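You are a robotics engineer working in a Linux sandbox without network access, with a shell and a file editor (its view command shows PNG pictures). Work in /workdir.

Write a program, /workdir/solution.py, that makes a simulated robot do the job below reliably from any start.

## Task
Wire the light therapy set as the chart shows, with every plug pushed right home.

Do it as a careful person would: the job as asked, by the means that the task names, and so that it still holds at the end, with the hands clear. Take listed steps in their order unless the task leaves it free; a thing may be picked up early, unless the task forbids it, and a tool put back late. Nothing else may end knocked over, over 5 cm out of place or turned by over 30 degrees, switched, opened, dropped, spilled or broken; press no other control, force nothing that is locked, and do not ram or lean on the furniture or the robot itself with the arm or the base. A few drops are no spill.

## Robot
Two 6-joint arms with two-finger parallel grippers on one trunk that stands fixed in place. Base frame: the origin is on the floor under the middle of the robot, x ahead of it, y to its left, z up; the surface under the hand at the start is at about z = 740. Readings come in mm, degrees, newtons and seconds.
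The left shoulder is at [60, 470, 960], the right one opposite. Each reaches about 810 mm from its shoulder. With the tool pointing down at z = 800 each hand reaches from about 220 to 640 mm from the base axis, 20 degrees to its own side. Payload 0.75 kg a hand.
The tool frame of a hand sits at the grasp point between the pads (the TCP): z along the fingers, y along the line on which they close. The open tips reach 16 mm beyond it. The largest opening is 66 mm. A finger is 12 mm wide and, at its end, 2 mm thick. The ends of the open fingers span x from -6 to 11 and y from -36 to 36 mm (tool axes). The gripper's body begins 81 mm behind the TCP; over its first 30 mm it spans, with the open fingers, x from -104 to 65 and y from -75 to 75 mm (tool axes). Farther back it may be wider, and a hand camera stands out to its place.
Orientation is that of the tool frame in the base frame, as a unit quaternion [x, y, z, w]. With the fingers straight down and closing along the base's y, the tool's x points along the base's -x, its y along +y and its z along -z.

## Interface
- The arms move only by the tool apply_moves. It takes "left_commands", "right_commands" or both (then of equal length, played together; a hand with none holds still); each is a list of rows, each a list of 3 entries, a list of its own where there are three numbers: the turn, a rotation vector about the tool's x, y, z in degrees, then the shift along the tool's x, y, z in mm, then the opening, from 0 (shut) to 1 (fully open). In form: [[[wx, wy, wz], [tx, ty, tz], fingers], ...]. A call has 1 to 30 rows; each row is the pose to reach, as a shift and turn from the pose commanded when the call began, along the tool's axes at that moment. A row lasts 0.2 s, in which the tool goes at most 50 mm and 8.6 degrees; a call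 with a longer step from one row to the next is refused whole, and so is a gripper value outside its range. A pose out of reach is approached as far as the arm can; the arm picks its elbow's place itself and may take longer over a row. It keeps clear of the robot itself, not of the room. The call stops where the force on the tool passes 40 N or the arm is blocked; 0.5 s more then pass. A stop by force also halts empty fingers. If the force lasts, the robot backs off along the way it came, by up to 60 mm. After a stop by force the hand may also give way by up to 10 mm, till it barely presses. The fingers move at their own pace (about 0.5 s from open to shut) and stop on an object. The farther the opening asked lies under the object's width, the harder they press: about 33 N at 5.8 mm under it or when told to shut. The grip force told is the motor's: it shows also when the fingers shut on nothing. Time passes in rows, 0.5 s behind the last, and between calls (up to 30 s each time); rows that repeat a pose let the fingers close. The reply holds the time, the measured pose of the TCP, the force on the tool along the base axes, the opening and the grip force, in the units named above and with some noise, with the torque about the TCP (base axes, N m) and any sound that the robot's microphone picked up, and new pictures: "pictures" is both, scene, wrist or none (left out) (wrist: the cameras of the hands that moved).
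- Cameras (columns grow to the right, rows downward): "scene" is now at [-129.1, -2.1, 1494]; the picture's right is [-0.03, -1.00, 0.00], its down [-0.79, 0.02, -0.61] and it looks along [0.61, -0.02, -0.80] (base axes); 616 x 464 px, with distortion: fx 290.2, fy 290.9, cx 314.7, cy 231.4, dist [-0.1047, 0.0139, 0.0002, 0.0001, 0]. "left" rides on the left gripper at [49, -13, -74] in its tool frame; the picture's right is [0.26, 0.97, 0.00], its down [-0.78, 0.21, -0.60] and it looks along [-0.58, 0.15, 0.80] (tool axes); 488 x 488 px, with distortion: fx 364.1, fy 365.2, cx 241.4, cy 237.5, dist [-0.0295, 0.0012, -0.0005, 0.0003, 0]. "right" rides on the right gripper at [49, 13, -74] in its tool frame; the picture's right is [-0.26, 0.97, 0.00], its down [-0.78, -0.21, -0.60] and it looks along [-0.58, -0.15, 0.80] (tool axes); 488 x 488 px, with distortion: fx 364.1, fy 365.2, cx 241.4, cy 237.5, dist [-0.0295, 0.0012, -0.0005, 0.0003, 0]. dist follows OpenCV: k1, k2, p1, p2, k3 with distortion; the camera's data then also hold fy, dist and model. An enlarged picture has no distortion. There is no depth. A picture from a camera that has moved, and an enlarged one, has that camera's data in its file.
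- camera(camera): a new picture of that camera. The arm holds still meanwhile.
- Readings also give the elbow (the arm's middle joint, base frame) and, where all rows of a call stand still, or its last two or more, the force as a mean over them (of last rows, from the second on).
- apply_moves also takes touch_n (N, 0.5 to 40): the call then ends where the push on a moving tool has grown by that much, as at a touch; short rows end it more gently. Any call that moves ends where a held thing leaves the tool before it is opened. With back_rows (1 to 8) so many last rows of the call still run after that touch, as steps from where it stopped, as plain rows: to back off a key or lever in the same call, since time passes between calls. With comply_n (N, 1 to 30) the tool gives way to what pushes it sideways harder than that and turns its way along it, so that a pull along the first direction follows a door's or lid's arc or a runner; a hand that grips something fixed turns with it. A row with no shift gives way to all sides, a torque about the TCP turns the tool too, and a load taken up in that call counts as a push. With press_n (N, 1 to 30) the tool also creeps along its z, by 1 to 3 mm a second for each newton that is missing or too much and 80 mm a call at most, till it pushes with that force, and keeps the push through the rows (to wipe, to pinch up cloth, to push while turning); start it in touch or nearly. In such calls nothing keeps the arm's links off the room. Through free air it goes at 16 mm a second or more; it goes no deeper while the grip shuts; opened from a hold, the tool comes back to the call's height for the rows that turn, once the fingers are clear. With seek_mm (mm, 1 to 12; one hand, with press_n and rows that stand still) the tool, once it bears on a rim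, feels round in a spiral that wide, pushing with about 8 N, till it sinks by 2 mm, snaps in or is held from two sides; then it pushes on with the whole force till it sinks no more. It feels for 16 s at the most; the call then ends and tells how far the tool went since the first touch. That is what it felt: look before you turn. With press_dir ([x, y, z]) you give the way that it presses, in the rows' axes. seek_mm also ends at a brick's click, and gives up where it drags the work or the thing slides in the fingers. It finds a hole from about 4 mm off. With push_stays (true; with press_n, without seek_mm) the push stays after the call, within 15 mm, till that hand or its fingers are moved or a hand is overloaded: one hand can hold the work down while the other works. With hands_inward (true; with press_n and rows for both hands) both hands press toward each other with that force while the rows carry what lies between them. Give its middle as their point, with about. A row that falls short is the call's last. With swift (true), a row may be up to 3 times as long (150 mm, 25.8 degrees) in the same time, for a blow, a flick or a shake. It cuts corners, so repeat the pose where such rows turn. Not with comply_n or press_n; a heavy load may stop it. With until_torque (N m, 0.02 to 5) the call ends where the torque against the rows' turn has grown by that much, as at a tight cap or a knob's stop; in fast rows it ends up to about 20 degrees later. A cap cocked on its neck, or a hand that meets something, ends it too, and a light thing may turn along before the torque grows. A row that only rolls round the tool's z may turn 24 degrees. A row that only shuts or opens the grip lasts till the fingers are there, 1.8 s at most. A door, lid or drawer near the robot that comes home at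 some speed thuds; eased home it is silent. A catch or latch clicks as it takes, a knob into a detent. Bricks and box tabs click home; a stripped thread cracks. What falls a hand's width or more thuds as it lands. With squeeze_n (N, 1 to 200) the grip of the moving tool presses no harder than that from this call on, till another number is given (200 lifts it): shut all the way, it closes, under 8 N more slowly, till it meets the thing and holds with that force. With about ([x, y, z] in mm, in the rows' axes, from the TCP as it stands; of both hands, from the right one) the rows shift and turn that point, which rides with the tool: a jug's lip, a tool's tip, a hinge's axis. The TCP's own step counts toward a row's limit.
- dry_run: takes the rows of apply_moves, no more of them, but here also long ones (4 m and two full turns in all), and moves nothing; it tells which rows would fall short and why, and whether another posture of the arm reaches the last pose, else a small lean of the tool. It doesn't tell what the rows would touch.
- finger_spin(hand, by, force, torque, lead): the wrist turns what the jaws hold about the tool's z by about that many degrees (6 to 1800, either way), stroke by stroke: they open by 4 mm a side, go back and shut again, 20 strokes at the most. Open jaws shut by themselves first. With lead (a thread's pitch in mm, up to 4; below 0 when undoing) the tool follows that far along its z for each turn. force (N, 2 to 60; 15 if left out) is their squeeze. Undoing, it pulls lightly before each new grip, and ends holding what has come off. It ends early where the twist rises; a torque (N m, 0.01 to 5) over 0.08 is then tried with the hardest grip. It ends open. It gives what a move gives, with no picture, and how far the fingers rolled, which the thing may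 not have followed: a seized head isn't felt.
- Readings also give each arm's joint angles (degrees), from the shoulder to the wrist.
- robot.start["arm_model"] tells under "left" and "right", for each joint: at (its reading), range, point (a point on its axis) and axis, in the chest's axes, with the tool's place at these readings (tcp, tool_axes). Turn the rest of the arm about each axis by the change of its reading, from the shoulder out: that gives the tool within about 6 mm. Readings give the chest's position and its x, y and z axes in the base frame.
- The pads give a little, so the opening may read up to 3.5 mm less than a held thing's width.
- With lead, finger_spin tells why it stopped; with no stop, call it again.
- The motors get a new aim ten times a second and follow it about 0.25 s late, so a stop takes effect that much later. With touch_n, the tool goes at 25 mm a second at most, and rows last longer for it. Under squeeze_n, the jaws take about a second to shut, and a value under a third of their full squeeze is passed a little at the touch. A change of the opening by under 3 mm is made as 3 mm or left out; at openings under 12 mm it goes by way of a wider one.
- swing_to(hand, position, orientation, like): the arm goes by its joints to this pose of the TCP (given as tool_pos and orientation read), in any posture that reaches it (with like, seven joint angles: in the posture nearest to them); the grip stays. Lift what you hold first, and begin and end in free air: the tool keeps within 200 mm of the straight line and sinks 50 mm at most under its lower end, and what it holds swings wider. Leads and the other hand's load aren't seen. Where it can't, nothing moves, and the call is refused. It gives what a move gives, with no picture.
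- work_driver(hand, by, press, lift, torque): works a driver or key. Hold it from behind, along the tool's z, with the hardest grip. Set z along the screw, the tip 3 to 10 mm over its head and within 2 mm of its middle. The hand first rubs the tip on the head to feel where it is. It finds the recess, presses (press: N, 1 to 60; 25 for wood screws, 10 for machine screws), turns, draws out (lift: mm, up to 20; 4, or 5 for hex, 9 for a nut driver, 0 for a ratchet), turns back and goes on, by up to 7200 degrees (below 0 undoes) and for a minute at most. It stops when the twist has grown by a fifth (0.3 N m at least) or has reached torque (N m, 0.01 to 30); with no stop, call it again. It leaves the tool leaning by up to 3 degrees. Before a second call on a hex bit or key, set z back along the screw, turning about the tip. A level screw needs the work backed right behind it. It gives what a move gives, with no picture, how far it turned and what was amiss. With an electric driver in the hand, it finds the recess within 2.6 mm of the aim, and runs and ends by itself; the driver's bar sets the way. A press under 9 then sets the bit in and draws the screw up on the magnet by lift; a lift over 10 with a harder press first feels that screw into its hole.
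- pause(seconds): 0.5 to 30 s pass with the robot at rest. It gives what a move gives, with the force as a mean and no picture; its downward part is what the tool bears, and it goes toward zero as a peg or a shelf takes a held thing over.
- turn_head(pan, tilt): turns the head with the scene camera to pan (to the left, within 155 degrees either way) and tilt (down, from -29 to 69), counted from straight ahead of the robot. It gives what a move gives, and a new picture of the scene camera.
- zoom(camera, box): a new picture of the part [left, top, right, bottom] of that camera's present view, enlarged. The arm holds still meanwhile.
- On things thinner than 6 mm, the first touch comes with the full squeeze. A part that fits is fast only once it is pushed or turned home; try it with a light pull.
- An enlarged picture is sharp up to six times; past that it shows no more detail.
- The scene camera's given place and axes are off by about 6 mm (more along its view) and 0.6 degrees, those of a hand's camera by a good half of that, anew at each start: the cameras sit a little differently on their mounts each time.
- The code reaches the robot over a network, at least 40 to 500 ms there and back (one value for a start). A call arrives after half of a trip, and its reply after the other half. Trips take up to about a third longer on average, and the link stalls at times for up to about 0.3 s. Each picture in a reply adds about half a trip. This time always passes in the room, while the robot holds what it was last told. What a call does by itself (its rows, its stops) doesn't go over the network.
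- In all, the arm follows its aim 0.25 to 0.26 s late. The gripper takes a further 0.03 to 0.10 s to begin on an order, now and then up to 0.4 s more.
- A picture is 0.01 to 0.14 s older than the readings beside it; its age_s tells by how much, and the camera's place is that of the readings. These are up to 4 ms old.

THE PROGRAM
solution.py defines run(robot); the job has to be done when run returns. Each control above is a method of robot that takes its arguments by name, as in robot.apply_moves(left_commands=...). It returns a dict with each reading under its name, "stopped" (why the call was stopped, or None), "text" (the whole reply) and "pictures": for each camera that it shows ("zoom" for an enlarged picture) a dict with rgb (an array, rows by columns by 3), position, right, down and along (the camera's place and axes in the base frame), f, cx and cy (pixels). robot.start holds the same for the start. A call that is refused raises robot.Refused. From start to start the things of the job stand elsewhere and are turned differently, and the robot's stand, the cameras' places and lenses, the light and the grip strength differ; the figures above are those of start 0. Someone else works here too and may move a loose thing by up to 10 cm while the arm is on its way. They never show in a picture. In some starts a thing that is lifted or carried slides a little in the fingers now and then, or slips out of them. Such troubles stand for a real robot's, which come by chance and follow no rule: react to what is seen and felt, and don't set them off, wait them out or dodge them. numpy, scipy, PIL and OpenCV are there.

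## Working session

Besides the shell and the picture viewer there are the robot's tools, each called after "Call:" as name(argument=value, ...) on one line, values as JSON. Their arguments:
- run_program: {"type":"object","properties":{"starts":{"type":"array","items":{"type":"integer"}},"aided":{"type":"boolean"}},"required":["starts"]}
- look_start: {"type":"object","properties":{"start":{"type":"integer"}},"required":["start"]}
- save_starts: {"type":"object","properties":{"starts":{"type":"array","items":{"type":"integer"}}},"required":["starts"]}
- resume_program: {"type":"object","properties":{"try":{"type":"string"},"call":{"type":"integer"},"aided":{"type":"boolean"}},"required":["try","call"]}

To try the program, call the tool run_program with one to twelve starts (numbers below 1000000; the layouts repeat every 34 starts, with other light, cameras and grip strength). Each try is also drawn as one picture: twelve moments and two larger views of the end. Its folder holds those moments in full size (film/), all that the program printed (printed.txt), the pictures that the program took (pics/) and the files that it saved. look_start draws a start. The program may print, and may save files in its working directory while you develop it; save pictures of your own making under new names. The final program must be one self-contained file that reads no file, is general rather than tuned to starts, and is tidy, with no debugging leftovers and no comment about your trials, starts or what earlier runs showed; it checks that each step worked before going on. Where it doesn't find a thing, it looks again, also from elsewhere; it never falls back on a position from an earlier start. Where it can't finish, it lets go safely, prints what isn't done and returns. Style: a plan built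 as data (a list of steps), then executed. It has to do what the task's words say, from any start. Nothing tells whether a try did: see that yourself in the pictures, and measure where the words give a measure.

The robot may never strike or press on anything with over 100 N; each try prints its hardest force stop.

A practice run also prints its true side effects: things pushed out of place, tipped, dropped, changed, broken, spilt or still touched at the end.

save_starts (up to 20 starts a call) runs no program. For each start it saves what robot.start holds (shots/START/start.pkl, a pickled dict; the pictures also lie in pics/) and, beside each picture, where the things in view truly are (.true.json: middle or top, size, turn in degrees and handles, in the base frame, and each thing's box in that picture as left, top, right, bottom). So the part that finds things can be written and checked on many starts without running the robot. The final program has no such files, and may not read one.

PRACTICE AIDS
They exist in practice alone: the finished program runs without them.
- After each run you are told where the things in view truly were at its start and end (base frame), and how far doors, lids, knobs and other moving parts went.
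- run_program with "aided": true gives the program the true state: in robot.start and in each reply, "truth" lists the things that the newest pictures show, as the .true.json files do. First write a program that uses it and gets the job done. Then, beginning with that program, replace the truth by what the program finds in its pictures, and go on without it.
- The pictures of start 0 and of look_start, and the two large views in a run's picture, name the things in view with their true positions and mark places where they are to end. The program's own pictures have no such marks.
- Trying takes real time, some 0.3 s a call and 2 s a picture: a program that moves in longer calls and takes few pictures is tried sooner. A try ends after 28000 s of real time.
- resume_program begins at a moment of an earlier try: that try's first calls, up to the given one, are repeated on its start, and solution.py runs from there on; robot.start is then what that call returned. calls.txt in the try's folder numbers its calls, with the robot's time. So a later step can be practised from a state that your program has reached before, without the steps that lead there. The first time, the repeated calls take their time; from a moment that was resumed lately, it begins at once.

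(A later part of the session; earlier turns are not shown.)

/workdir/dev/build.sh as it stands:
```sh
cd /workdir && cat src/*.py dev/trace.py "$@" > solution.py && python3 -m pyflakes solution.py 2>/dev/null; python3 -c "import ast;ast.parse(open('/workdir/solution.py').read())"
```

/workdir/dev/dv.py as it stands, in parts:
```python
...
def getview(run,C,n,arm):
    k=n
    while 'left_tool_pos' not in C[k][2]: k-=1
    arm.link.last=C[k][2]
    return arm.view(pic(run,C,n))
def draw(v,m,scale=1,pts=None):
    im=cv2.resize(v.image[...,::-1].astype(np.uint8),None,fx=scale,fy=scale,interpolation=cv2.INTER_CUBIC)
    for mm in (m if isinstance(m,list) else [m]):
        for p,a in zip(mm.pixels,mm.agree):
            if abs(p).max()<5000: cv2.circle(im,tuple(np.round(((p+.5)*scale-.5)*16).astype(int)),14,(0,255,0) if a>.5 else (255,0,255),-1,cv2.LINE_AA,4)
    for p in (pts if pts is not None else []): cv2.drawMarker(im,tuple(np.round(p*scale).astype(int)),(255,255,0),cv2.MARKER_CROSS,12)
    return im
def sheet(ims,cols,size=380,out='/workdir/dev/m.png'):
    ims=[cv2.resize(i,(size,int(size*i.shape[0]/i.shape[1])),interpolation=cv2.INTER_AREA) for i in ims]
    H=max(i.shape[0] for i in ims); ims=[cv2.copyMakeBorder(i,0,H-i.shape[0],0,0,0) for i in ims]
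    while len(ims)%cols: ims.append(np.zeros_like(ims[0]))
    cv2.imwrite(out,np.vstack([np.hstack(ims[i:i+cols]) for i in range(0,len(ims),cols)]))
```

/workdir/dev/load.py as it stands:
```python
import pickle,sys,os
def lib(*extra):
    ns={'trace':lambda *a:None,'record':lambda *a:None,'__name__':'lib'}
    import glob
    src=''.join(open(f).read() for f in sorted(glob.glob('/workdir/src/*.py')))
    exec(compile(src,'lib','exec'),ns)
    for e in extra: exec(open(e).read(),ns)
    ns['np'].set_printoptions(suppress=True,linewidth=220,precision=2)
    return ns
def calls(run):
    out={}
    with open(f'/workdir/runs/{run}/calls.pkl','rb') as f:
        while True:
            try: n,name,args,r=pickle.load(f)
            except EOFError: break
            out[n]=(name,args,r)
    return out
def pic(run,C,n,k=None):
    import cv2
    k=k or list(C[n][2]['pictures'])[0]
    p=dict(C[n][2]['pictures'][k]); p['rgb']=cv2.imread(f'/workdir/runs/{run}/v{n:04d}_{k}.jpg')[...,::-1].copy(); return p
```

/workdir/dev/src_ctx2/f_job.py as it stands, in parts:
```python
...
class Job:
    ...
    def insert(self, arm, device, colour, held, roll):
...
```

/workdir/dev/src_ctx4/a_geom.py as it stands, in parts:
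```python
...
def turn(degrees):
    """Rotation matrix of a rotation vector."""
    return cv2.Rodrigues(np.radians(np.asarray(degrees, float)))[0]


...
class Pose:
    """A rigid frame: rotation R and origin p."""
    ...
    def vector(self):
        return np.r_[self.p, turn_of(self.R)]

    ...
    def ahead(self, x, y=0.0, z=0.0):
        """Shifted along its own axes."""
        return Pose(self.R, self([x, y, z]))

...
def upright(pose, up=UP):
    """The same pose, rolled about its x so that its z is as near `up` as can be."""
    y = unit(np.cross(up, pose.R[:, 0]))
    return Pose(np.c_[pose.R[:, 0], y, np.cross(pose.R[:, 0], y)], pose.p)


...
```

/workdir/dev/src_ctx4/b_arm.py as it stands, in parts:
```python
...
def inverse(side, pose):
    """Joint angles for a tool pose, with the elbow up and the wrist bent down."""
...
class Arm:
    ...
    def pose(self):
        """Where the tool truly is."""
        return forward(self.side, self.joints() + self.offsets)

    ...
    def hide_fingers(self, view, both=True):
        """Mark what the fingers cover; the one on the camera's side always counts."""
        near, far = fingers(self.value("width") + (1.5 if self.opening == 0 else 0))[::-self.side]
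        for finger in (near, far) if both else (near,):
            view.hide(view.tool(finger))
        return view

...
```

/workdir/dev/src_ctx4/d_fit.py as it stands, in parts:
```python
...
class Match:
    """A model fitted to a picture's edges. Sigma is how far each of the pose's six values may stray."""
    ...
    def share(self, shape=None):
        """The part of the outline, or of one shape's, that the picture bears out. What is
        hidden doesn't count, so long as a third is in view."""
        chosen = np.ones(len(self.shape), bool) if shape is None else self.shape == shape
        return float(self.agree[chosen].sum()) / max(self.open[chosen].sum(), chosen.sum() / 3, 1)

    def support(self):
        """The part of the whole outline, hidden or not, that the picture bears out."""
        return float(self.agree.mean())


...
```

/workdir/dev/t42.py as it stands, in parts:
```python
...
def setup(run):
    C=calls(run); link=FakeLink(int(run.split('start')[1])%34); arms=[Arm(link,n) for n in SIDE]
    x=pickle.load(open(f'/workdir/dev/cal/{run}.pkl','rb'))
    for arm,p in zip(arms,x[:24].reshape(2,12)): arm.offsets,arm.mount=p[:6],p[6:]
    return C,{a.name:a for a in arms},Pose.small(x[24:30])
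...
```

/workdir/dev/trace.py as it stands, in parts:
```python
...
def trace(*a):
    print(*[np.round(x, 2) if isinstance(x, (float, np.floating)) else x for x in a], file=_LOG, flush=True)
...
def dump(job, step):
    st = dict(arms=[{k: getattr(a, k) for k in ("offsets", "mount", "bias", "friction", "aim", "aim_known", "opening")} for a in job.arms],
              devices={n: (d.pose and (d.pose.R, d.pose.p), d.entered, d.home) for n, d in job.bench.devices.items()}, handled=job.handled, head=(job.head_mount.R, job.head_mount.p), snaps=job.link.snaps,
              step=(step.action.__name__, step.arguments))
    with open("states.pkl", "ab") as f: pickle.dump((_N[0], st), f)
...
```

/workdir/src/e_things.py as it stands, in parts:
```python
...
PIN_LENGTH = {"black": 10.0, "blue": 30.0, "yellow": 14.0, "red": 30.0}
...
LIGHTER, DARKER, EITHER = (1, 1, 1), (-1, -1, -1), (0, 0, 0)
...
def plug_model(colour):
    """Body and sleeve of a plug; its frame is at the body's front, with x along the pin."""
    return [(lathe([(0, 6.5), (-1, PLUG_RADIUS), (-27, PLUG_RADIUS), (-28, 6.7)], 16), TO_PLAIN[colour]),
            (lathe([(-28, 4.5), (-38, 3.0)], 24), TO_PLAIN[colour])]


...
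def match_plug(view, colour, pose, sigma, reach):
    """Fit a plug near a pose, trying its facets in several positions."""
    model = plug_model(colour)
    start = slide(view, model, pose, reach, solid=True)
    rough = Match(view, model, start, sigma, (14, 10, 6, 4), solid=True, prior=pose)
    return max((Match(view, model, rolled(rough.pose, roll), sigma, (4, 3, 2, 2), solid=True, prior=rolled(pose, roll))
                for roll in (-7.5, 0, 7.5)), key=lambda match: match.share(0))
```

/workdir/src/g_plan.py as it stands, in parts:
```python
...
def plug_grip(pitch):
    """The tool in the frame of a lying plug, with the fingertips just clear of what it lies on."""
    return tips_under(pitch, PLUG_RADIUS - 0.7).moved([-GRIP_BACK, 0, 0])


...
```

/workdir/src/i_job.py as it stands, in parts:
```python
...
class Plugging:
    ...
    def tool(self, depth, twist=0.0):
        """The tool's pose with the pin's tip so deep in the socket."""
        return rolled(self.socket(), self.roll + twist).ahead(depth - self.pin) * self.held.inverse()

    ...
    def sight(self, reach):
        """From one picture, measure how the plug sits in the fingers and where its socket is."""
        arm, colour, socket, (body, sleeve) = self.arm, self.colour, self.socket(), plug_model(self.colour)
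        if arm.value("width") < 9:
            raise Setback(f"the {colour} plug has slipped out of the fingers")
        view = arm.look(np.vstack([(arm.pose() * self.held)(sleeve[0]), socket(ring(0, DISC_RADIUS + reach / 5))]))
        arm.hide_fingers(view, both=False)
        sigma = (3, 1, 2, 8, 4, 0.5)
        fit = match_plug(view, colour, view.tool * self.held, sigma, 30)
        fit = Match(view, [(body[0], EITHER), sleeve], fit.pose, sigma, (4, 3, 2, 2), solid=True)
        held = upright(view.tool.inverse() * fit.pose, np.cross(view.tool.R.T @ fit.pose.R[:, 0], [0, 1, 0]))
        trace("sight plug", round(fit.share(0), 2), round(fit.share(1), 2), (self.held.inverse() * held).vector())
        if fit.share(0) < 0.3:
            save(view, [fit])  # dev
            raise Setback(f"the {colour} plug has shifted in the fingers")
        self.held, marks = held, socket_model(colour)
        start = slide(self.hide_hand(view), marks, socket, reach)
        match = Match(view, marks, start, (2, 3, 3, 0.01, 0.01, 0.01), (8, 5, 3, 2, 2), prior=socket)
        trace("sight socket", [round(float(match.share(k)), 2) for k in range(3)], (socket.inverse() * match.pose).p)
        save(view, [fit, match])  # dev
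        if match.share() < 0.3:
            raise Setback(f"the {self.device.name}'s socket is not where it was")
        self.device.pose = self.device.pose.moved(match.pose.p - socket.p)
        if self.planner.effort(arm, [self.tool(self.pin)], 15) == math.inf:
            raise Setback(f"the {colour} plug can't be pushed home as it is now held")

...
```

View /workdir/dev/m.png

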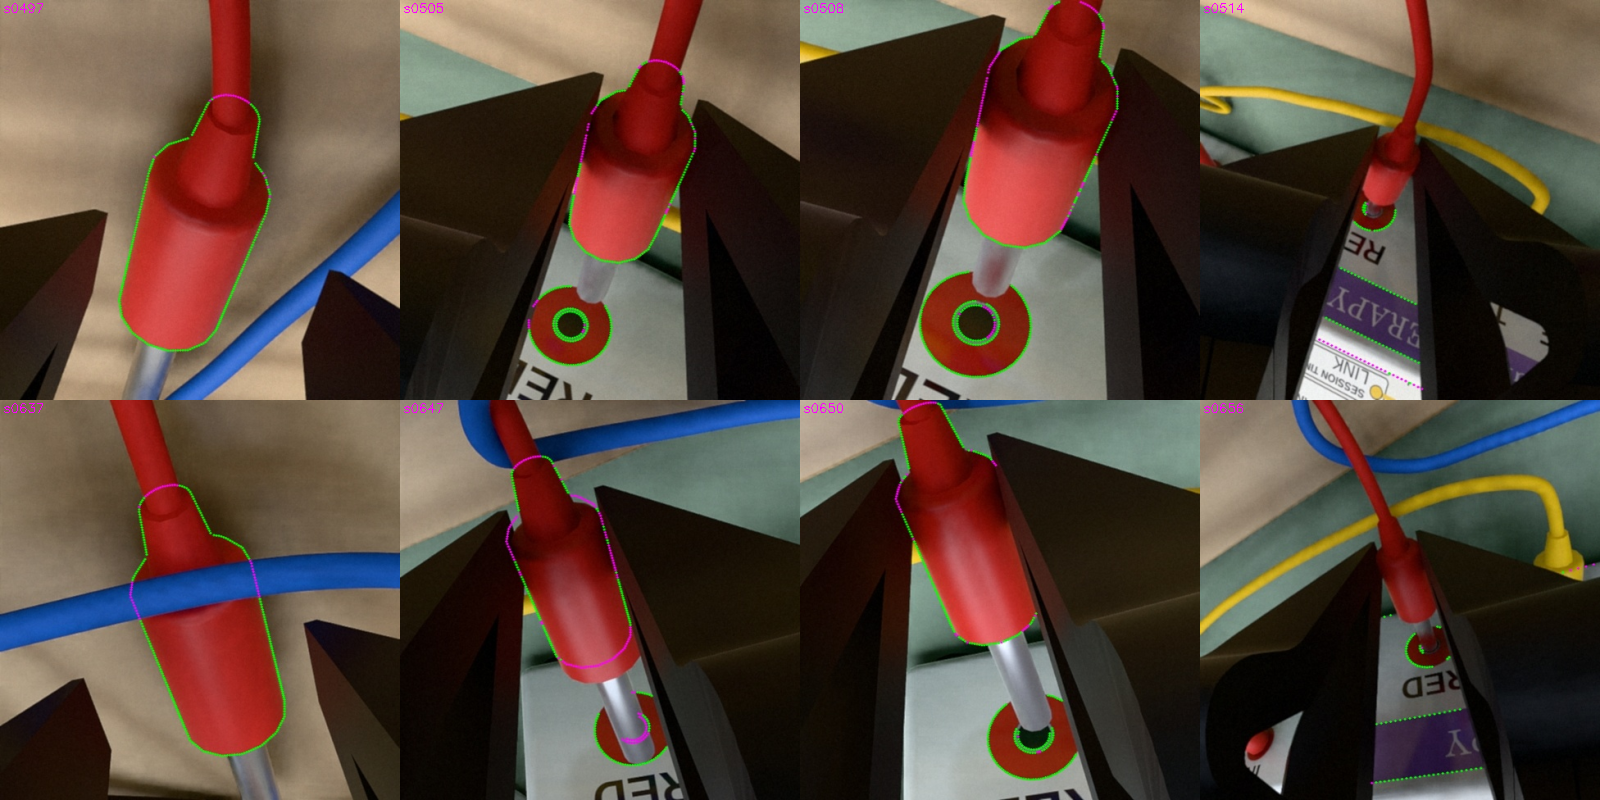

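```bash
cd /workdir && cat > dev/t48.py <<'E'
"""sight views of run 018 again"""
import sys; sys.path.insert(0,'/workdir/dev')
from t42 import *
R=[]
for run in sys.argv[2:]:
    C,A,hm=setup(run)
    L=open(f'runs/{run}/trace.txt').read().split('\n'); n=0
    for i,l in enumerate(L):
        if l.startswith('STEP'): n=int(l.split()[-2]); arg=re.findall(r"'([\w ]+)'",l); j=0
        if l.startswith('way'): pitch=int(l.split()[3])
        m=re.match(r'\s+leads (\d+)',l)
        if m: n=int(m[1])
        if l.startswith('sight plug'):
            k=n+1; colour=arg[1]; arm=A[C[k][1]['camera']]; arm.opening=0
            view=arm.hide_fingers(getview(run,C,k,arm),both=False); held=plug_grip(pitch).inverse()
            body,sleeve=plug_model(colour); sigma=(3,1,2,8,4,.5); out=[]
            for dx,tilt in ((0,0),(8,0),(8,-12),(0,-12),(0,12),(-7,0)):
                h=held.ahead(-17)*Pose(turn([0,tilt,0])).ahead(17+dx)
                fit=match_plug(view,colour,view.tool*h,sigma,30)
                fit=Match(view,[(body[0],EITHER),sleeve],fit.pose,sigma,(4,3,2,2),solid=True)
                hh=upright(view.tool.inverse()*fit.pose,np.cross(view.tool.R.T@fit.pose.R[:,0],[0,1,0]))
                out.append((fit.share(0),fit.share(1),fit.support(),(held.inverse()*hh).vector(),(held.inverse()*hh)([PIN_LENGTH[colour],0,0])-[PIN_LENGTH[colour],0,0],draw(view,fit)))
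            b=int(np.argmax([o[2] for o in out]))
            R.append((run,k,colour,pitch,j,b,[o[:5] for o in out],out[0][5],out[b][5])); j+=1
pickle.dump(R,open(sys.argv[1],'wb'))
E
(OMP_NUM_THREADS=1 python3 dev/t48.py /tmp/a.pkl 018_start{3,5,8,9,13,16} > /tmp/a.txt 2>&1 &
OMP_NUM_THREADS=1 python3 dev/t48.py /tmp/b.pkl 018_start{18,20,23,25,28,33} > /tmp/b.txt 2>&1; wait); cat /tmp/a.txt /tmp/b.txt
cat > dev/t49.py <<'E'
import sys; sys.path.insert(0,'/workdir/dev')
from dv import *
R=pickle.load(open('/tmp/a.pkl','rb'))+pickle.load(open('/tmp/b.pkl','rb'))
R.sort(key=lambda x:x[6][0][2]-x[6][x[5]][2]); ims=[]
for x in R[:12]:
    a,b=x[6][0],x[6][x[5]]; print(x[:6],np.round([a[0],a[2],b[0],b[2]],2),a[3][[0,2,4]],a[4],'|',b[3][[0,2,4]],b[4]); ims+=[x[7],x[8]]
for c in PIN_LENGTH:
    print(c,np.percentile([x[6][0][0] for x in R if x[2]==c],[0,5,25,50]))
sheet(ims[:20],6,320)
E
python3 dev/t49.py
```

```text
('018_start3', 116, 'black', 45, 0, 5) [0.35 0.23 0.66 0.57] [-0.79  2.66  1.02] [-0.79 -2.88  2.48] | [-2.54 -1.12  0.08] [-2.54  0.36 -1.14]
('018_start13', 142, 'black', 45, 0, 5) [0.43 0.3  0.66 0.53] [ 0.77  3.41 -0.92] [ 0.77 -2.09  3.57] | [-1.29  0.34 -3.68] [-1.32  0.02  0.98]
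('018_start13', 114, 'black', 45, 0, 4) [0.4  0.27 0.43 0.4 ] [ 1.06  2.64 -2.36] [ 1.05 -1.26  3.05] | [ 1.47 -8.51 15.29] [  1.11   0.25 -11.15]
('018_start23', 647, 'red', 20, 0, 1) [0.68 0.42 0.71 0.5 ] [ 5.14  4.69 -8.41] [4.81 2.   9.08] | [  7.34   4.23 -15.35] [ 6.24  2.75 12.16]
('018_start25', 119, 'black', 15, 0, 3) [0.38 0.44 0.43 0.49] [ 1.24  0.01 -0.94] [ 1.24 -0.05  0.17] | [ 1.72 -0.26 -2.01] [ 1.71 -0.22  0.1 ]
('018_start23', 650, 'red', 20, 1, 3) [0.66 0.48 0.69 0.53] [  6.55   4.46 -13.56] [ 5.69  2.6  11.49] | [  7.37   4.33 -16.33] [ 6.12  2.86 12.76]
('018_start13', 676, 'yellow', 15, 1, 5) [0.82 0.63 0.79 0.67] [ 0.33 -0.32 -0.29] [ 0.33 -0.17 -0.25] | [ 0.32 -0.31 -0.28] [ 0.32 -0.18 -0.24]
('018_start8', 406, 'red', 20, 1, 5) [0.77 0.59 0.79 0.61] [ 2.05 -0.39  0.02] [ 2.05 -0.46 -0.4 ] | [ 2.24 -0.48 -0.4 ] [ 2.23 -0.44 -0.27]
('018_start13', 76, 'black', 15, 0, 2) [0.52 0.53 0.55 0.55] [ 1.6  -0.49 -2.23] [ 1.59 -0.28 -0.1 ] | [ 1.66 -0.53 -2.19] [ 1.65 -0.28 -0.14]
('018_start16', 194, 'blue', 25, 0, 4) [0.66 0.61 0.68 0.63] [0.32 0.08 0.13] [0.32 1.13 0.02] | [0.11 0.16 0.41] [ 0.11  1.11 -0.05]
('018_start28', 115, 'black', 25, 1, 2) [0.58 0.53 0.59 0.55] [ 0.46 -0.42 -0.26] [ 0.46 -0.22 -0.37] | [ 1.37 -0.75 -2.06] [ 1.37 -0.25 -0.39]
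('018_start13', 145, 'black', 45, 1, 3) [0.67 0.54 0.67 0.55] [-1.21  0.33 -3.71] [-1.23  0.03  0.98] | [-0.78  0.28 -4.08] [-0.8  -0.03  0.99]
black [0.35 0.4  0.49 0.52]
blue [0.66 0.67 0.72 0.77]
yellow [0.68 0.71 0.77 0.85]
red [0.66 0.67 0.73 0.78]
```

View /workdir/dev/m.png

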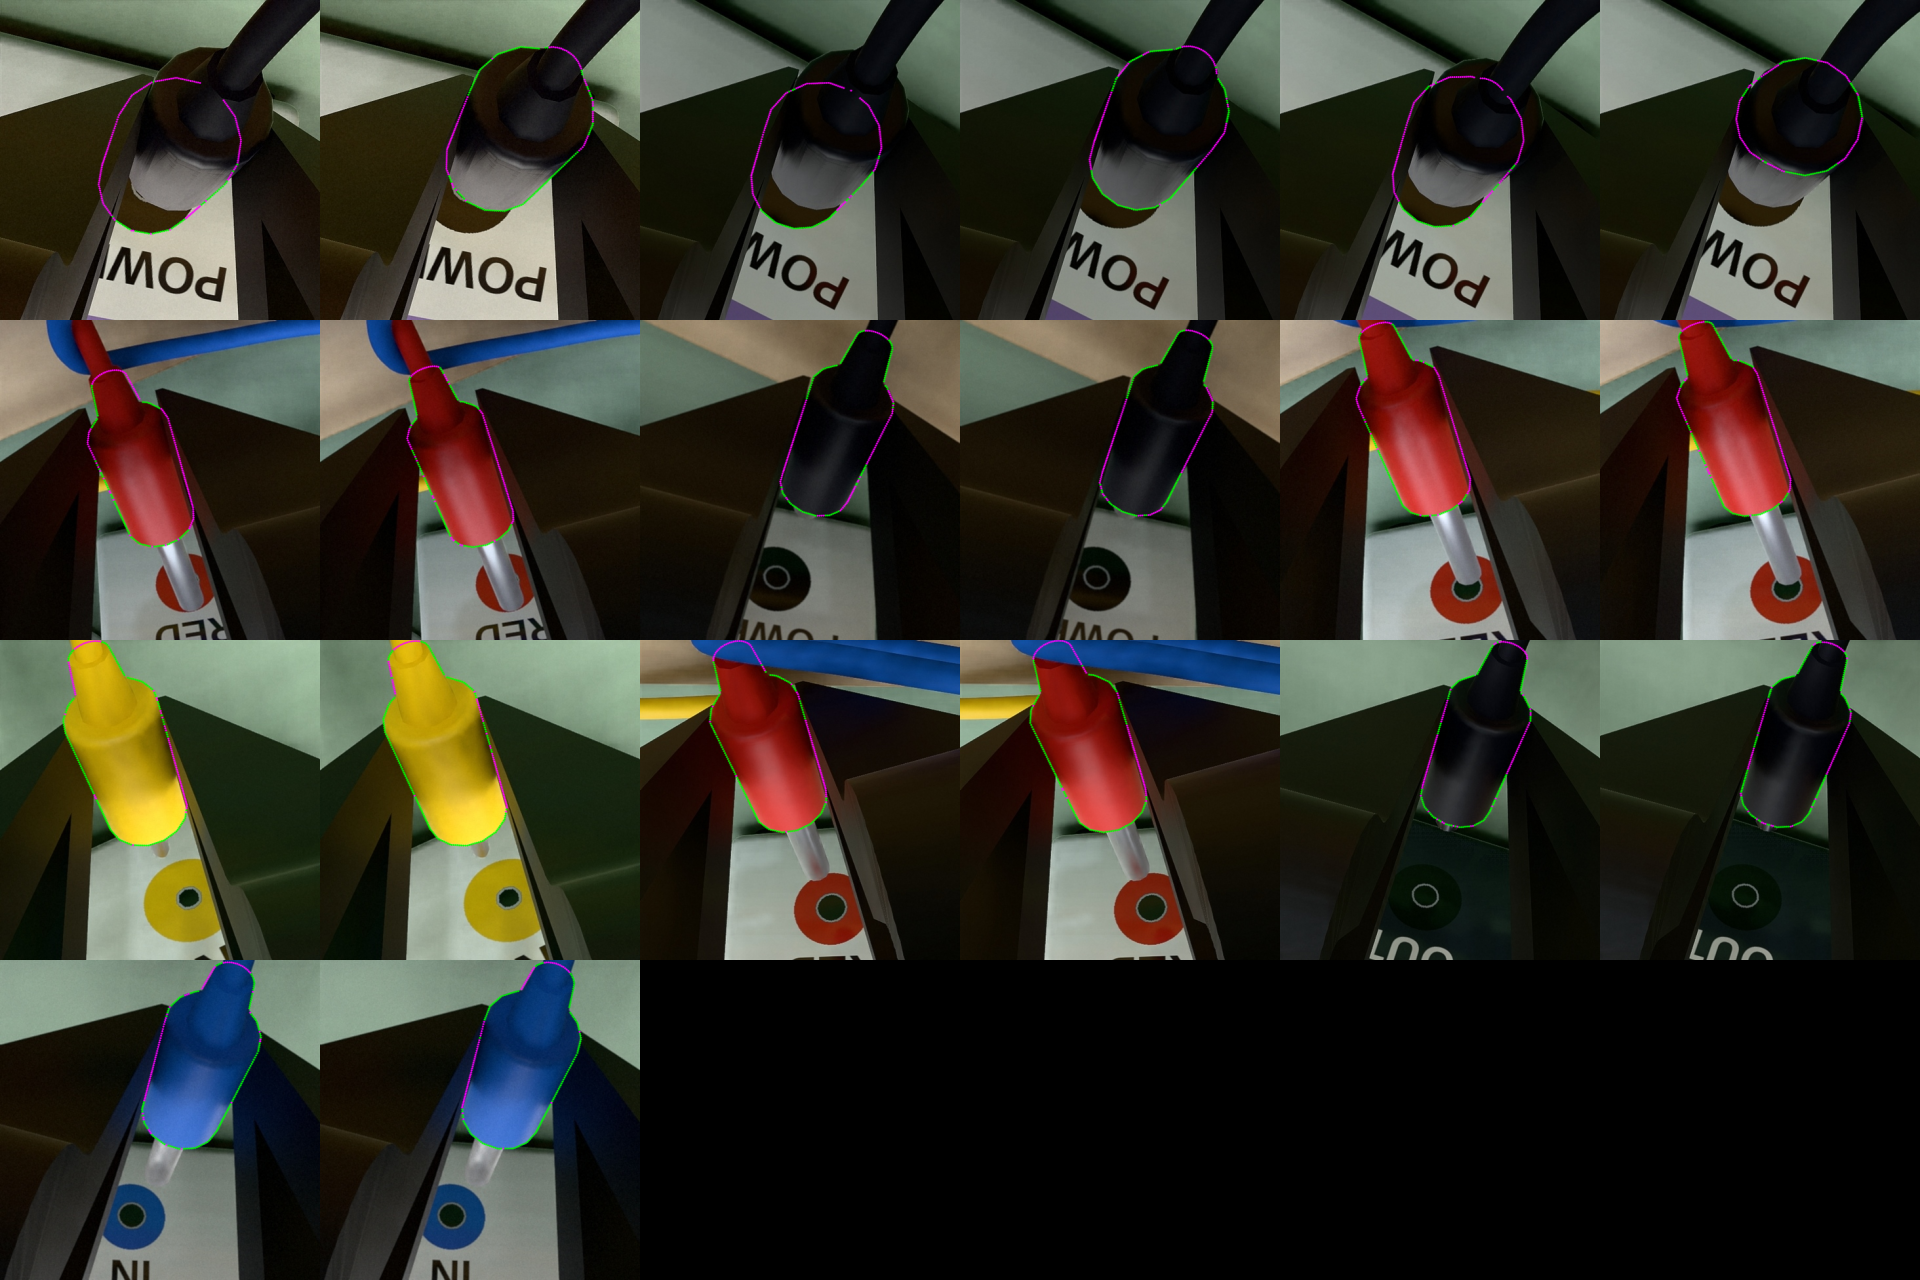

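```bash
cd /workdir && python3 - <<'E'
def sub(f,a,b):
    s=open(f).read(); assert s.count(a)==1,(f,a,s.count(a)); open(f,'w').write(s.replace(a,b))
sub('src/i_job.py','''        fit = match_plug(view, colour, view.tool * self.held, sigma, 30)
        fit = Match(view, [(body[0], EITHER), sleeve], fit.pose, sigma, (4, 3, 2, 2), solid=True)
''','''        starts = [match_plug(view, colour, view.tool * self.held.ahead(shift), sigma, 30).pose for shift in (0, -7, 7)]
        fit = max((Match(view, [(body[0], EITHER), sleeve], start, sigma, (4, 3, 2, 2), solid=True) for start in starts),
                  key=Match.support)
''')
E
sh dev/build.sh; python3 dev/names.py solution.py | head -2
```

```text
undefined set()
unused {'run'} set()
```

Call:
run_program(starts=[0,2,4,6,7,10,11,14,15,17,19,21], aided=true)

```text
start 0: the program ran to its end; ended at 858 s after 455 calls; force stops 0; side effects: none; picture: runs/019_start0/film.png
truly, at the start (base frame, mm): red lead middle [311.0, 186.0, 752.0]; red plug middle [293.0, 42.0, 756.0], turned -54.0 degrees; red plug middle [335.0, 43.0, 756.0], turned -4.0 degrees; yellow lead middle [320.0, -201.0, 752.0]; yellow plug middle [295.0, -66.0, 756.0], turned -173.0 degrees; yellow plug middle [338.0, -65.0, 756.0], turned -165.0 degrees; black lead middle [394.0, 189.0, 752.0]; black plug middle [377.0, 55.0, 756.0], turned -29.0 degrees; black plug middle [419.0, 56.0, 756.0], turned -91.0 degrees; blue lead middle [404.0, -199.0, 752.0]; blue plug middle [380.0, -56.0, 756.0], turned -4.0 degrees; blue plug middle [421.0, -55.0, 756.0], turned -171.0 degrees; lead board middle [357.0, -6.0, 744.0], turned -89.0 degrees; light controller middle [580.0, -9.0, 782.0], turned -91.0 degrees; blue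 light panel middle [608.0, 191.0, 813.0], turned -88.0 degrees; power pack middle [565.0, 324.0, 771.0], turned -105.0 degrees
truly, at the end (base frame, mm): red lead middle [377.0, -150.0, 757.0]; red plug middle [523.0, -205.0, 770.0], turned 86.0 degrees; red plug middle [513.0, -85.0, 770.0], turned 78.0 degrees; yellow lead middle [470.0, -224.0, 755.0]; yellow plug middle [507.0, -34.0, 770.0], turned -92.0 degrees; yellow plug middle [530.0, -374.0, 770.0], turned -91.0 degrees; black lead middle [392.0, 213.0, 756.0]; black plug middle [507.0, 71.0, 770.0], turned -90.0 degrees; black plug middle [503.0, 340.0, 770.0], turned -87.0 degrees; blue lead middle [402.0, 117.0, 758.0]; blue plug middle [560.0, 189.0, 770.0], turned 100.0 degrees; blue plug middle [517.0, 18.0, 770.0], turned 89.0 degrees; power pack middle [565.0, 324.0, 771.0], turned -105.0 degrees; session timer middle [585.0, -373.0, 782.0], turned -89.0 degrees
All eight plugs are home.

start 2: the program ran to its end; ended at 956 s after 482 calls; force stops 0; side effects: none; picture: runs/019_start2/film.png
truly, at the start (base frame, mm): red lead middle [322.0, 216.0, 752.0]; red plug middle [302.0, 72.0, 756.0], turned -55.0 degrees; red plug middle [344.0, 73.0, 756.0], turned -5.0 degrees; yellow lead middle [326.0, -172.0, 752.0]; yellow plug middle [303.0, -36.0, 756.0], turned -174.0 degrees; yellow plug middle [345.0, -36.0, 756.0], turned -165.0 degrees; black lead middle [406.0, 217.0, 752.0]; black plug middle [386.0, 83.0, 756.0], turned -30.0 degrees; black plug middle [428.0, 84.0, 756.0], turned -92.0 degrees; blue lead middle [409.0, -171.0, 752.0]; blue plug middle [387.0, -27.0, 756.0], turned -5.0 degrees; blue plug middle [429.0, -27.0, 756.0], turned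 -172.0 degrees; lead board middle [366.0, 23.0, 744.0], turned -89.0 degrees; red light panel middle [565.0, -200.0, 813.0], turned -89.0 degrees; light controller middle [574.0, 5.0, 782.0], turned -93.0 degrees; blue light panel middle [612.0, 197.0, 813.0], turned -88.0 degrees
truly, at the end (base frame, mm): red lead middle [373.0, -149.0, 757.0]; red plug middle [518.0, -200.0, 770.0], turned -87.0 degrees; red plug middle [505.0, -69.0, 770.0], turned -89.0 degrees; yellow lead middle [476.0, -166.0, 759.0]; yellow plug middle [499.0, -17.0, 770.0], turned -94.0 degrees; yellow plug middle [574.0, -327.0, 770.0], turned -120.0 degrees; black lead middle [423.0, 226.0, 756.0]; black plug middle [504.0, 87.0, 770.0], turned -90.0 degrees; black plug middle [566.0, 356.0, 770.0], turned -23.0 degrees; blue lead middle [402.0, 104.0, 759.0]; blue plug middle [564.0, 195.0, 770.0], turned 93.0 degrees; blue plug middle [511.0, 34.0, 770.0], turned 87.0 degrees; red light panel middle [565.0, -200.0, 813.0], turned -89.0 degrees
All eight plugs are home.

start 4: the program ran to its end; ended at 925 s after 472 calls; force stops 0; side effects: none; picture: runs/019_start4/film.png
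truly, at the start (base frame, mm): red lead middle [318.0, 282.0, 752.0]; red plug middle [296.0, 138.0, 756.0], turned -56.0 degrees; red plug middle [337.0, 138.0, 756.0], turned -6.0 degrees; yellow lead middle [314.0, -106.0, 752.0]; yellow plug middle [294.0, 30.0, 756.0], turned -175.0 degrees; yellow plug middle [336.0, 30.0, 756.0], turned -167.0 degrees; black lead middle [402.0, 281.0, 752.0]; black plug middle [380.0, 147.0, 756.0], turned -31.0 degrees; black plug middle [422.0, 147.0, 756.0], turned -93.0 degrees; blue lead middle [398.0, -107.0, 752.0]; blue plug middle [379.0, 37.0, 756.0], turned -6.0 degrees; blue plug middle [420.0, 37.0, 756.0], turned -173.0 degrees; blue light panel middle [599.0, 250.0, 813.0], turned -99.0 degrees; power pack middle [636.0, 432.0, 771.0], turned -72.0 degrees; red light panel middle [567.0, -134.0, 813.0], turned -102.0 degrees; lead board middle [358.0, 87.0, 744.0], turned -91.0 degrees
truly, at the end (base frame, mm): red lead middle [380.0, -73.0, 758.0]; red plug middle [521.0, -124.0, 770.0], turned 78.0 degrees; red plug middle [522.0, -23.0, 770.0], turned 90.0 degrees; yellow lead middle [487.0, -128.0, 755.0]; yellow plug middle [514.0, 28.0, 770.0], turned 93.0 degrees; yellow plug middle [534.0, -273.0, 770.0], turned -104.0 degrees; black lead middle [432.0, 277.0, 756.0]; black plug middle [510.0, 133.0, 770.0], turned -83.0 degrees; black plug middle [575.0, 411.0, 770.0], turned -73.0 degrees; blue lead middle [408.0, 152.0, 760.0]; blue plug middle [553.0, 258.0, 770.0], turned 82.0 degrees; blue plug middle [521.0, 81.0, 770.0], turned 92.0 degrees; lead board middle [358.0, 87.0, 744.0], turned -91.0 degrees; session timer middle [588.0, -285.0, 782.0], turned -102.0 degrees
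All eight plugs are home.

start 6: the program ran to its end; ended at 1016 s after 455 calls; force stops 0; side effects: none; picture: runs/019_start6/film.png
truly, at the start (base frame, mm): red lead middle [324.0, 145.0, 752.0]; red plug middle [298.0, 2.0, 756.0], turned -57.0 degrees; red plug middle [340.0, 1.0, 756.0], turned -8.0 degrees; yellow lead middle [312.0, -242.0, 752.0]; yellow plug middle [295.0, -106.0, 756.0], turned -176.0 degrees; yellow plug middle [337.0, -107.0, 756.0], turned -168.0 degrees; black lead middle [408.0, 143.0, 752.0]; black plug middle [383.0, 10.0, 756.0], turned -32.0 degrees; black plug middle [425.0, 9.0, 756.0], turned -94.0 degrees; blue lead middle [396.0, -245.0, 752.0]; blue plug middle [379.0, -100.0, 756.0], turned -7.0 degrees; blue plug middle [421.0, -102.0, 756.0], turned -174.0 degrees; lead board middle [360.0, -50.0, 744.0], turned -92.0 degrees; blue light panel middle [564.0, 150.0, 813.0], turned -95.0 degrees; red light panel middle [575.0, -251.0, 813.0], turned -93.0 degrees; light controller middle [579.0, -52.0, 782.0], turned -89.0 degrees
truly, at the end (base frame, mm): red lead middle [381.0, -199.0, 757.0]; red plug middle [528.0, -249.0, 770.0], turned 85.0 degrees; red plug middle [516.0, -131.0, 770.0], turned -92.0 degrees; yellow lead middle [488.0, -253.0, 772.0]; yellow plug middle [506.0, -80.0, 770.0], turned -90.0 degrees; yellow plug middle [562.0, -405.0, 770.0], turned -108.0 degrees; black lead middle [416.0, 163.0, 756.0]; black plug middle [502.0, 25.0, 770.0], turned -83.0 degrees; black plug middle [559.0, 284.0, 770.0], turned -75.0 degrees; blue lead middle [387.0, 35.0, 760.0]; blue plug middle [516.0, 154.0, 770.0], turned 86.0 degrees; blue plug middle [514.0, -27.0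, 770.0], turned -90.0 degrees; red light panel middle [575.0, -251.0, 813.0], turned -93.0 degrees
All eight plugs are home.

start 7: the program ran to its end; ended at 834 s after 437 calls; force stops 0; side effects: none; picture: runs/019_start7/film.png
truly, at the start (base frame, mm): red lead middle [308.0, 234.0, 752.0]; red plug middle [294.0, 90.0, 756.0], turned -53.0 degrees; red plug middle [336.0, 92.0, 756.0], turned -3.0 degrees; yellow lead middle [328.0, -153.0, 752.0]; yellow plug middle [300.0, -18.0, 756.0], turned -172.0 degrees; yellow plug middle [342.0, -16.0, 756.0], turned -163.0 degrees; black lead middle [391.0, 239.0, 752.0]; black plug middle [377.0, 104.0, 756.0], turned -27.0 degrees; black plug middle [419.0, 106.0, 756.0], turned -89.0 degrees; blue lead middle [412.0, -148.0, 752.0]; blue plug middle [383.0, -6.0, 756.0], turned -3.0 degrees; blue plug middle [425.0, -4.0, 756.0], turned -170.0 degrees; lead board middle [360.0, 43.0, 744.0], turned -87.0 degrees; blue light panel middle [583.0, 204.0, 813.0], turned -76.0 degrees; red light panel middle [578.0, -205.0, 813.0], turned -88.0 degrees; light controller middle [584.0, -4.0, 782.0], turned -96.0 degrees
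truly, at the end (base frame, mm): red lead middle [382.0, -144.0, 756.0]; red plug middle [531.0, -207.0, 770.0], turned 91.0 degrees; red plug middle [511.0, -75.0, 770.0], turned 57.0 degrees; yellow lead middle [479.0, -174.0, 758.0]; yellow plug middle [508.0, -23.0, 770.0], turned -96.0 degrees; yellow plug middle [565.0, -333.0, 770.0], turned -111.0 degrees; black lead middle [426.0, 211.0, 757.0]; black plug middle [518.0, 82.0, 769.0], turned -82.0 degrees; black plug middle [569.0, 325.0, 770.0], turned -70.0 degrees; blue lead middle [439.0, 36.0, 760.0]; blue plug middle [537.0, 193.0, 770.0], turned 105.0 degrees; blue plug middle [522.0, 28.0, 770.0], turned 85.0 degrees
All eight plugs are home.

start 10: the program ran to its end; ended at 844 s after 463 calls; force stops 0; side effects: none; picture: runs/019_start10/film.png
truly, at the start (base frame, mm): red lead middle [312.0, 185.0, 752.0]; red plug middle [295.0, 41.0, 756.0], turned -54.0 degrees; red plug middle [337.0, 42.0, 756.0], turned -4.0 degrees; yellow lead middle [325.0, -202.0, 752.0]; yellow plug middle [299.0, -67.0, 756.0], turned -173.0 degrees; yellow plug middle [341.0, -66.0, 756.0], turned -164.0 degrees; black lead middle [395.0, 188.0, 752.0]; black plug middle [379.0, 54.0, 756.0], turned -29.0 degrees; black plug middle [421.0, 55.0, 756.0], turned -90.0 degrees; blue lead middle [408.0, -199.0, 752.0]; blue plug middle [383.0, -56.0, 756.0], turned -4.0 degrees; blue plug middle [425.0, -55.0, 756.0], turned -171.0 degrees; blue light panel middle [563.0, 196.0, 813.0], turned -101.0 degrees; lead board middle [360.0, -7.0, 744.0], turned -88.0 degrees; red light panel middle [598.0, -212.0, 813.0], turned -88.0 degrees; light controller middle [590.0, 0.0, 782.0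], turned -90.0 degrees
truly, at the end (base frame, mm): red lead middle [399.0, -161.0, 756.0]; red plug middle [549.0, -214.0, 770.0], turned -85.0 degrees; red plug middle [526.0, -78.0, 770.0], turned -71.0 degrees; yellow lead middle [483.0, -202.0, 757.0]; yellow plug middle [517.0, -26.0, 770.0], turned -90.0 degrees; yellow plug middle [527.0, -361.0, 770.0], turned 79.0 degrees; black lead middle [418.0, 204.0, 756.0]; black plug middle [515.0, 78.0, 770.0], turned -82.0 degrees; black plug middle [557.0, 323.0, 770.0], turned -74.0 degrees; blue lead middle [385.0, 119.0, 757.0]; blue plug middle [516.0, 206.0, 770.0], turned -106.0 degrees; blue plug middle [525.0, 26.0, 770.0], turned 91.0 degrees; session timer middle [581.0, -372.0, 782.0], turned -101.0 degrees; blue light panel middle [563.0, 196.0, 813.0], turned -101.0 degrees
All eight plugs are home.

start 11: the program ran to its end; ended at 1017 s after 447 calls; force stops 0; side effects: none; picture: runs/019_start11/film.png
truly, at the start (base frame, mm): red lead middle [309.0, 162.0, 752.0]; red plug middle [295.0, 17.0, 756.0], turned -53.0 degrees; red plug middle [337.0, 19.0, 756.0], turned -3.0 degrees; yellow lead middle [328.0, -225.0, 752.0]; yellow plug middle [300.0, -91.0, 756.0], turned -172.0 degrees; yellow plug middle [343.0, -89.0, 756.0], turned -163.0 degrees; black lead middle [393.0, 166.0, 752.0]; black plug middle [379.0, 31.0, 756.0], turned -28.0 degrees; black plug middle [421.0, 34.0, 756.0], turned -90.0 degrees; blue lead middle [412.0, -221.0, 752.0]; blue plug middle [384.0, -79.0, 756.0], turned -3.0 degrees; blue plug middle [426.0, -77.0, 756.0], turned -170.0 degrees; lead board middle [361.0, -30.0, 744.0], turned -87.0 degrees; light controller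 middle [572.0, -60.0, 782.0], turned -95.0 degrees; red light panel middle [611.0, -256.0, 813.0], turned -101.0 degrees; session timer middle [603.0, -418.0, 782.0], turned -97.0 degrees
truly, at the end (base frame, mm): red lead middle [399.0, -212.0, 757.0]; red plug middle [564.0, -248.0, 770.0], turned 78.0 degrees; red plug middle [502.0, -132.0, 770.0], turned -96.0 degrees; yellow lead middle [471.0, -261.0, 756.0]; yellow plug middle [497.0, -80.0, 770.0], turned -99.0 degrees; yellow plug middle [547.0, -411.0, 770.0], turned -101.0 degrees; black lead middle [398.0, 169.0, 756.0]; black plug middle [505.0, 25.0, 770.0], turned -92.0 degrees; black plug middle [519.0, 301.0, 770.0], turned -5.0 degrees; blue lead middle [400.0, 89.0, 758.0]; blue plug middle [557.0, 159.0, 770.0], turned 84.0 degrees; blue plug middle [509.0, -28.0, 770.0], turned -96.0 degrees; power pack middle [583.0, 298.0, 771.0], turned -93.0 degrees; session timer middle [603.0, -418.0, 782.0], turned -97.0 degrees
All eight plugs are home.

start 14: the program ran to its end; ended at 779 s after 447 calls; force stops 0; side effects: none; picture: runs/019_start14/film.png
truly, at the start (base frame, mm): red lead middle [314.0, 168.0, 752.0]; red plug middle [295.0, 24.0, 756.0], turned -55.0 degrees; red plug middle [337.0, 25.0, 756.0], turned -5.0 degrees; yellow lead middle [320.0, -219.0, 752.0]; yellow plug middle [297.0, -84.0, 756.0], turned -174.0 degrees; yellow plug middle [339.0, -83.0, 756.0], turned -165.0 degrees; black lead middle [398.0, 170.0, 752.0]; black plug middle [379.0, 36.0, 756.0], turned -29.0 degrees; black plug middle [421.0, 37.0, 756.0], turned -91.0 degrees; blue lead middle [404.0, -218.0, 752.0]; blue plug middle [381.0, -74.0, 756.0], turned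 -5.0 degrees; blue plug middle [423.0, -73.0, 756.0], turned -172.0 degrees; lead board middle [359.0, -25.0, 744.0], turned -89.0 degrees; red light panel middle [584.0, -202.0, 813.0], turned -86.0 degrees; light controller middle [569.0, -6.0, 782.0], turned -93.0 degrees; blue light panel middle [562.0, 199.0, 813.0], turned -78.0 degrees
truly, at the end (base frame, mm): red lead middle [381.0, -162.0, 757.0]; red plug middle [536.0, -206.0, 770.0], turned 94.0 degrees; red plug middle [501.0, -81.0, 770.0], turned 87.0 degrees; yellow lead middle [470.0, -185.0, 758.0]; yellow plug middle [496.0, -29.0, 770.0], turned -93.0 degrees; yellow plug middle [570.0, -342.0, 770.0], turned -105.0 degrees; black lead middle [380.0, 203.0, 756.0]; black plug middle [498.0, 76.0, 770.0], turned 69.0 degrees; black plug middle [499.0, 329.0, 770.0], turned -71.0 degrees; blue lead middle [373.0, 103.0, 757.0]; blue plug middle [516.0, 189.0, 770.0], turned 107.0 degrees; blue plug middle [506.0, 23.0, 770.0], turned 88.0 degrees; power pack middle [562.0, 345.0, 771.0], turned -76.0 degrees; blue light panel middle [562.0, 199.0, 813.0], turned -78.0 degrees
All eight plugs are home.

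start 15: the program ran to its end; ended at 787 s after 443 calls; force stops 0; side effects: none; picture: runs/019_start15/film.png
truly, at the start (base frame, mm): red lead middle [324.0, 235.0, 752.0]; red plug middle [302.0, 92.0, 756.0], turned -56.0 degrees; red plug middle [344.0, 92.0, 756.0], turned -6.0 degrees; yellow lead middle [321.0, -152.0, 752.0]; yellow plug middle [301.0, -16.0, 756.0], turned -175.0 degrees; yellow plug middle [343.0, -17.0, 756.0], turned -167.0 degrees; black lead middle [408.0, 235.0, 752.0]; black plug middle [386.0, 101.0, 756.0], turned -31.0 degrees; black plug middle [428.0, 101.0, 756.0], turned -93.0 degrees; blue lead middle [405.0, -153.0, 752.0]; blue plug middle [385.0, -9.0, 756.0], turned -6.0 degrees; blue plug middle [427.0, -9.0, 756.0], turned -173.0 degrees; lead board middle [364.0, 41.0, 744.0], turned -90.0 degrees; blue light panel middle [562.0, 203.0, 813.0], turned -75.0 degrees; red light panel middle [575.0, -200.0, 813.0], turned -72.0 degrees; light controller middle [576.0, 2.0, 782.0], turned -93.0 degrees
truly, at the end (base frame, mm): red lead middle [384.0, -155.0, 757.0]; red plug middle [531.0, -214.0, 770.0], turned -71.0 degrees; red plug middle [509.0, -73.0, 770.0], turned 88.0 degrees; yellow lead middle [490.0, -198.0, 758.0]; yellow plug middle [502.0, -21.0, 770.0], turned -108.0 degrees; yellow plug middle [563.0, -346.0, 770.0], turned -87.0 degrees; black lead middle [411.0, 228.0, 756.0]; black plug middle [505.0, 84.0, 769.0], turned -83.0 degrees; black plug middle [546.0, 354.0, 770.0], turned -85.0 degrees; blue lead middle [433.0, 35.0, 763.0]; blue plug middle [516.0, 190.0, 770.0], turned 107.0 degrees; blue plug middle [512.0, 31.0, 770.0], turned -93.0 degrees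; blue light panel middle [562.0, 203.0, 813.0], turned -75.0 degrees; session timer middle [619.0, -342.0, 782.0], turned -86.0 degrees
All eight plugs are home.

start 17: the program ran to its end; ended at 896 s after 468 calls; force stops 0; side effects: none; picture: runs/019_start17/film.png
truly, at the start (base frame, mm): red lead middle [332.0, 206.0, 752.0]; red plug middle [304.0, 63.0, 756.0], turned -58.0 degrees; red plug middle [346.0, 62.0, 756.0], turned -8.0 degrees; yellow lead middle [315.0, -181.0, 752.0]; yellow plug middle [300.0, -45.0, 756.0], turned -177.0 degrees; yellow plug middle [342.0, -46.0, 756.0], turned -168.0 degrees; black lead middle [415.0, 203.0, 752.0]; black plug middle [389.0, 70.0, 756.0], turned -33.0 degrees; black plug middle [431.0, 68.0, 756.0], turned -95.0 degrees; blue lead middle [399.0, -185.0, 752.0]; blue plug middle [384.0, -40.0, 756.0], turned -8.0 degrees; blue plug middle [426.0, -42.0, 756.0], turned -175.0 degrees; red light panel middle [579.0, -195.0, 813.0], turned -69.0 degrees; lead board middle [365.0, 11.0, 744.0], turned -92.0 degrees; session timer middle [610.0, -344.0, 782.0], turned -90.0 degrees; light controller middle [582.0, 15.0, 782.0], turned -82.0 degrees
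truly, at the end (base frame, mm): red lead middle [396.0, -169.0, 757.0]; red plug middle [535.0, -212.0, 770.0], turned -47.0 degrees; red plug middle [529.0, -72.0, 770.0], turned -81.0 degrees; yellow lead middle [499.0, -191.0, 758.0]; yellow plug middle [513.0, -21.0, 770.0], turned -83.0 degrees; yellow plug middle [554.0, -344.0, 770.0], turned -91.0 degrees; black lead middle [428.0, 225.0, 756.0]; black plug middle [496.0, 82.0, 769.0], turned -78.0 degrees; black plug middle [577.0, 357.0, 770.0], turned -76.0 degrees; blue lead middle [463.0, 34.0, 767.0]; blue plug middle [515.0, 206.0, 770.0], turned 97.0 degrees; blue plug middle [515.0, 31.0, 770.0], turned -83.0 degrees; session timer middle [610.0, -344.0, 782.0], turned -90.0 degrees; blue light panel middle [563.0, 212.0, 813.0], turned -84.0 degrees
All eight plugs are home.

start 19: the program ran to its end; ended at 820 s after 462 calls; force stops 0; side effects: none; picture: runs/019_start19/film.png
truly, at the start (base frame, mm): red lead middle [322.0, 167.0, 752.0]; red plug middle [299.0, 23.0, 756.0], turned -56.0 degrees; red plug middle [341.0, 23.0, 756.0], turned -6.0 degrees; yellow lead middle [318.0, -221.0, 752.0]; yellow plug middle [298.0, -85.0, 756.0], turned -175.0 degrees; yellow plug middle [340.0, -85.0, 756.0], turned -167.0 degrees; black lead middle [406.0, 166.0, 752.0]; black plug middle [383.0, 32.0, 756.0], turned -31.0 degrees; black plug middle [425.0, 32.0, 756.0], turned -93.0 degrees; blue lead middle [401.0, -222.0, 752.0]; blue plug middle [382.0, -78.0, 756.0], turned -6.0 degrees; blue plug middle [424.0, -78.0, 756.0], turned -173.0 degrees; lead board middle [361.0, -28.0, 744.0], turned -91.0 degrees; blue light panel middle [594.0, 153.0,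 813.0], turned -82.0 degrees; light controller middle [590.0, -49.0, 782.0], turned -84.0 degrees; power pack middle [570.0, 281.0, 771.0], turned -95.0 degrees
truly, at the end (base frame, mm): red lead middle [399.0, -179.0, 757.0]; red plug middle [540.0, -231.0, 770.0], turned 58.0 degrees; red plug middle [533.0, -133.0, 770.0], turned -85.0 degrees; yellow lead middle [487.0, -251.0, 756.0]; yellow plug middle [521.0, -82.0, 770.0], turned -86.0 degrees; yellow plug middle [544.0, -410.0, 770.0], turned 114.0 degrees; black lead middle [392.0, 158.0, 756.0]; black plug middle [509.0, 21.0, 770.0], turned -82.0 degrees; black plug middle [505.0, 286.0, 770.0], turned 83.0 degrees; blue lead middle [462.0, -22.0, 765.0]; blue plug middle [547.0, 147.0, 770.0], turned 99.0 degrees; blue plug middle [523.0, -30.0, 770.0], turned -86.0 degrees; power pack middle [570.0, 281.0, 771.0], turned -95.0 degrees; session timer middle [596.0, -428.0, 782.0], turned -108.0 degrees; red light panel middle [580.0, -255.0, 813.0], turned -122.0 degrees
All eight plugs are home.

start 21: the program ran to its end; ended at 830 s after 456 calls; force stops 0; side effects: none; picture: runs/019_start21/film.png
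truly, at the start (base frame, mm): red lead middle [311.0, 211.0, 752.0]; red plug middle [297.0, 67.0, 756.0], turned -53.0 degrees; red plug middle [339.0, 69.0, 756.0], turned -3.0 degrees; yellow lead middle [331.0, -176.0, 752.0]; yellow plug middle [303.0, -41.0, 756.0], turned -172.0 degrees; yellow plug middle [345.0, -39.0, 756.0], turned -163.0 degrees; black lead middle [395.0, 216.0, 752.0]; black plug middle [381.0, 81.0, 756.0], turned -27.0 degrees; black plug middle [423.0, 84.0, 756.0], turned -89.0 degrees; blue lead middle [415.0, -171.0, 752.0]; blue plug middle [387.0, -29.0, 756.0], turned -2.0 degrees; blue plug middle [428.0, -27.0, 756.0], turned -170.0 degrees; lead board middle [363.0, 20.0, 744.0], turned -87.0 degrees; light controller middle [584.0, 18.0, 782.0], turned -79.0 degrees; blue light panel middle [600.0, 221.0, 813.0], turned -75.0 degrees; red light panel middle [567.0, -193.0, 813.0], turned -84.0 degrees
truly, at the end (base frame, mm): red lead middle [389.0, -144.0, 757.0]; red plug middle [520.0, -198.0, 770.0], turned 95.0 degrees; red plug middle [537.0, -75.0, 770.0], turned -81.0 degrees; yellow lead middle [483.0, -183.0, 755.0]; yellow plug middle [517.0, -26.0, 770.0], turned -92.0 degrees; yellow plug middle [533.0, -328.0, 770.0], turned -112.0 degrees; black lead middle [407.0, 220.0, 756.0]; black plug middle [492.0, 76.0, 769.0], turned -68.0 degrees; black plug middle [538.0, 369.0, 770.0], turned -77.0 degrees; blue lead middle [482.0, 30.0, 771.0]; blue plug middle [554.0, 209.0, 770.0], turned 107.0 degrees; blue plug middle [513.0, 26.0, 770.0], turned -77.0 degrees; session timer middle [585.0, -347.0, 782.0], turned -110.0 degrees; power pack middle [601.0, 383.0, 771.0], turned -78.0 degrees
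All eight plugs are home.
```

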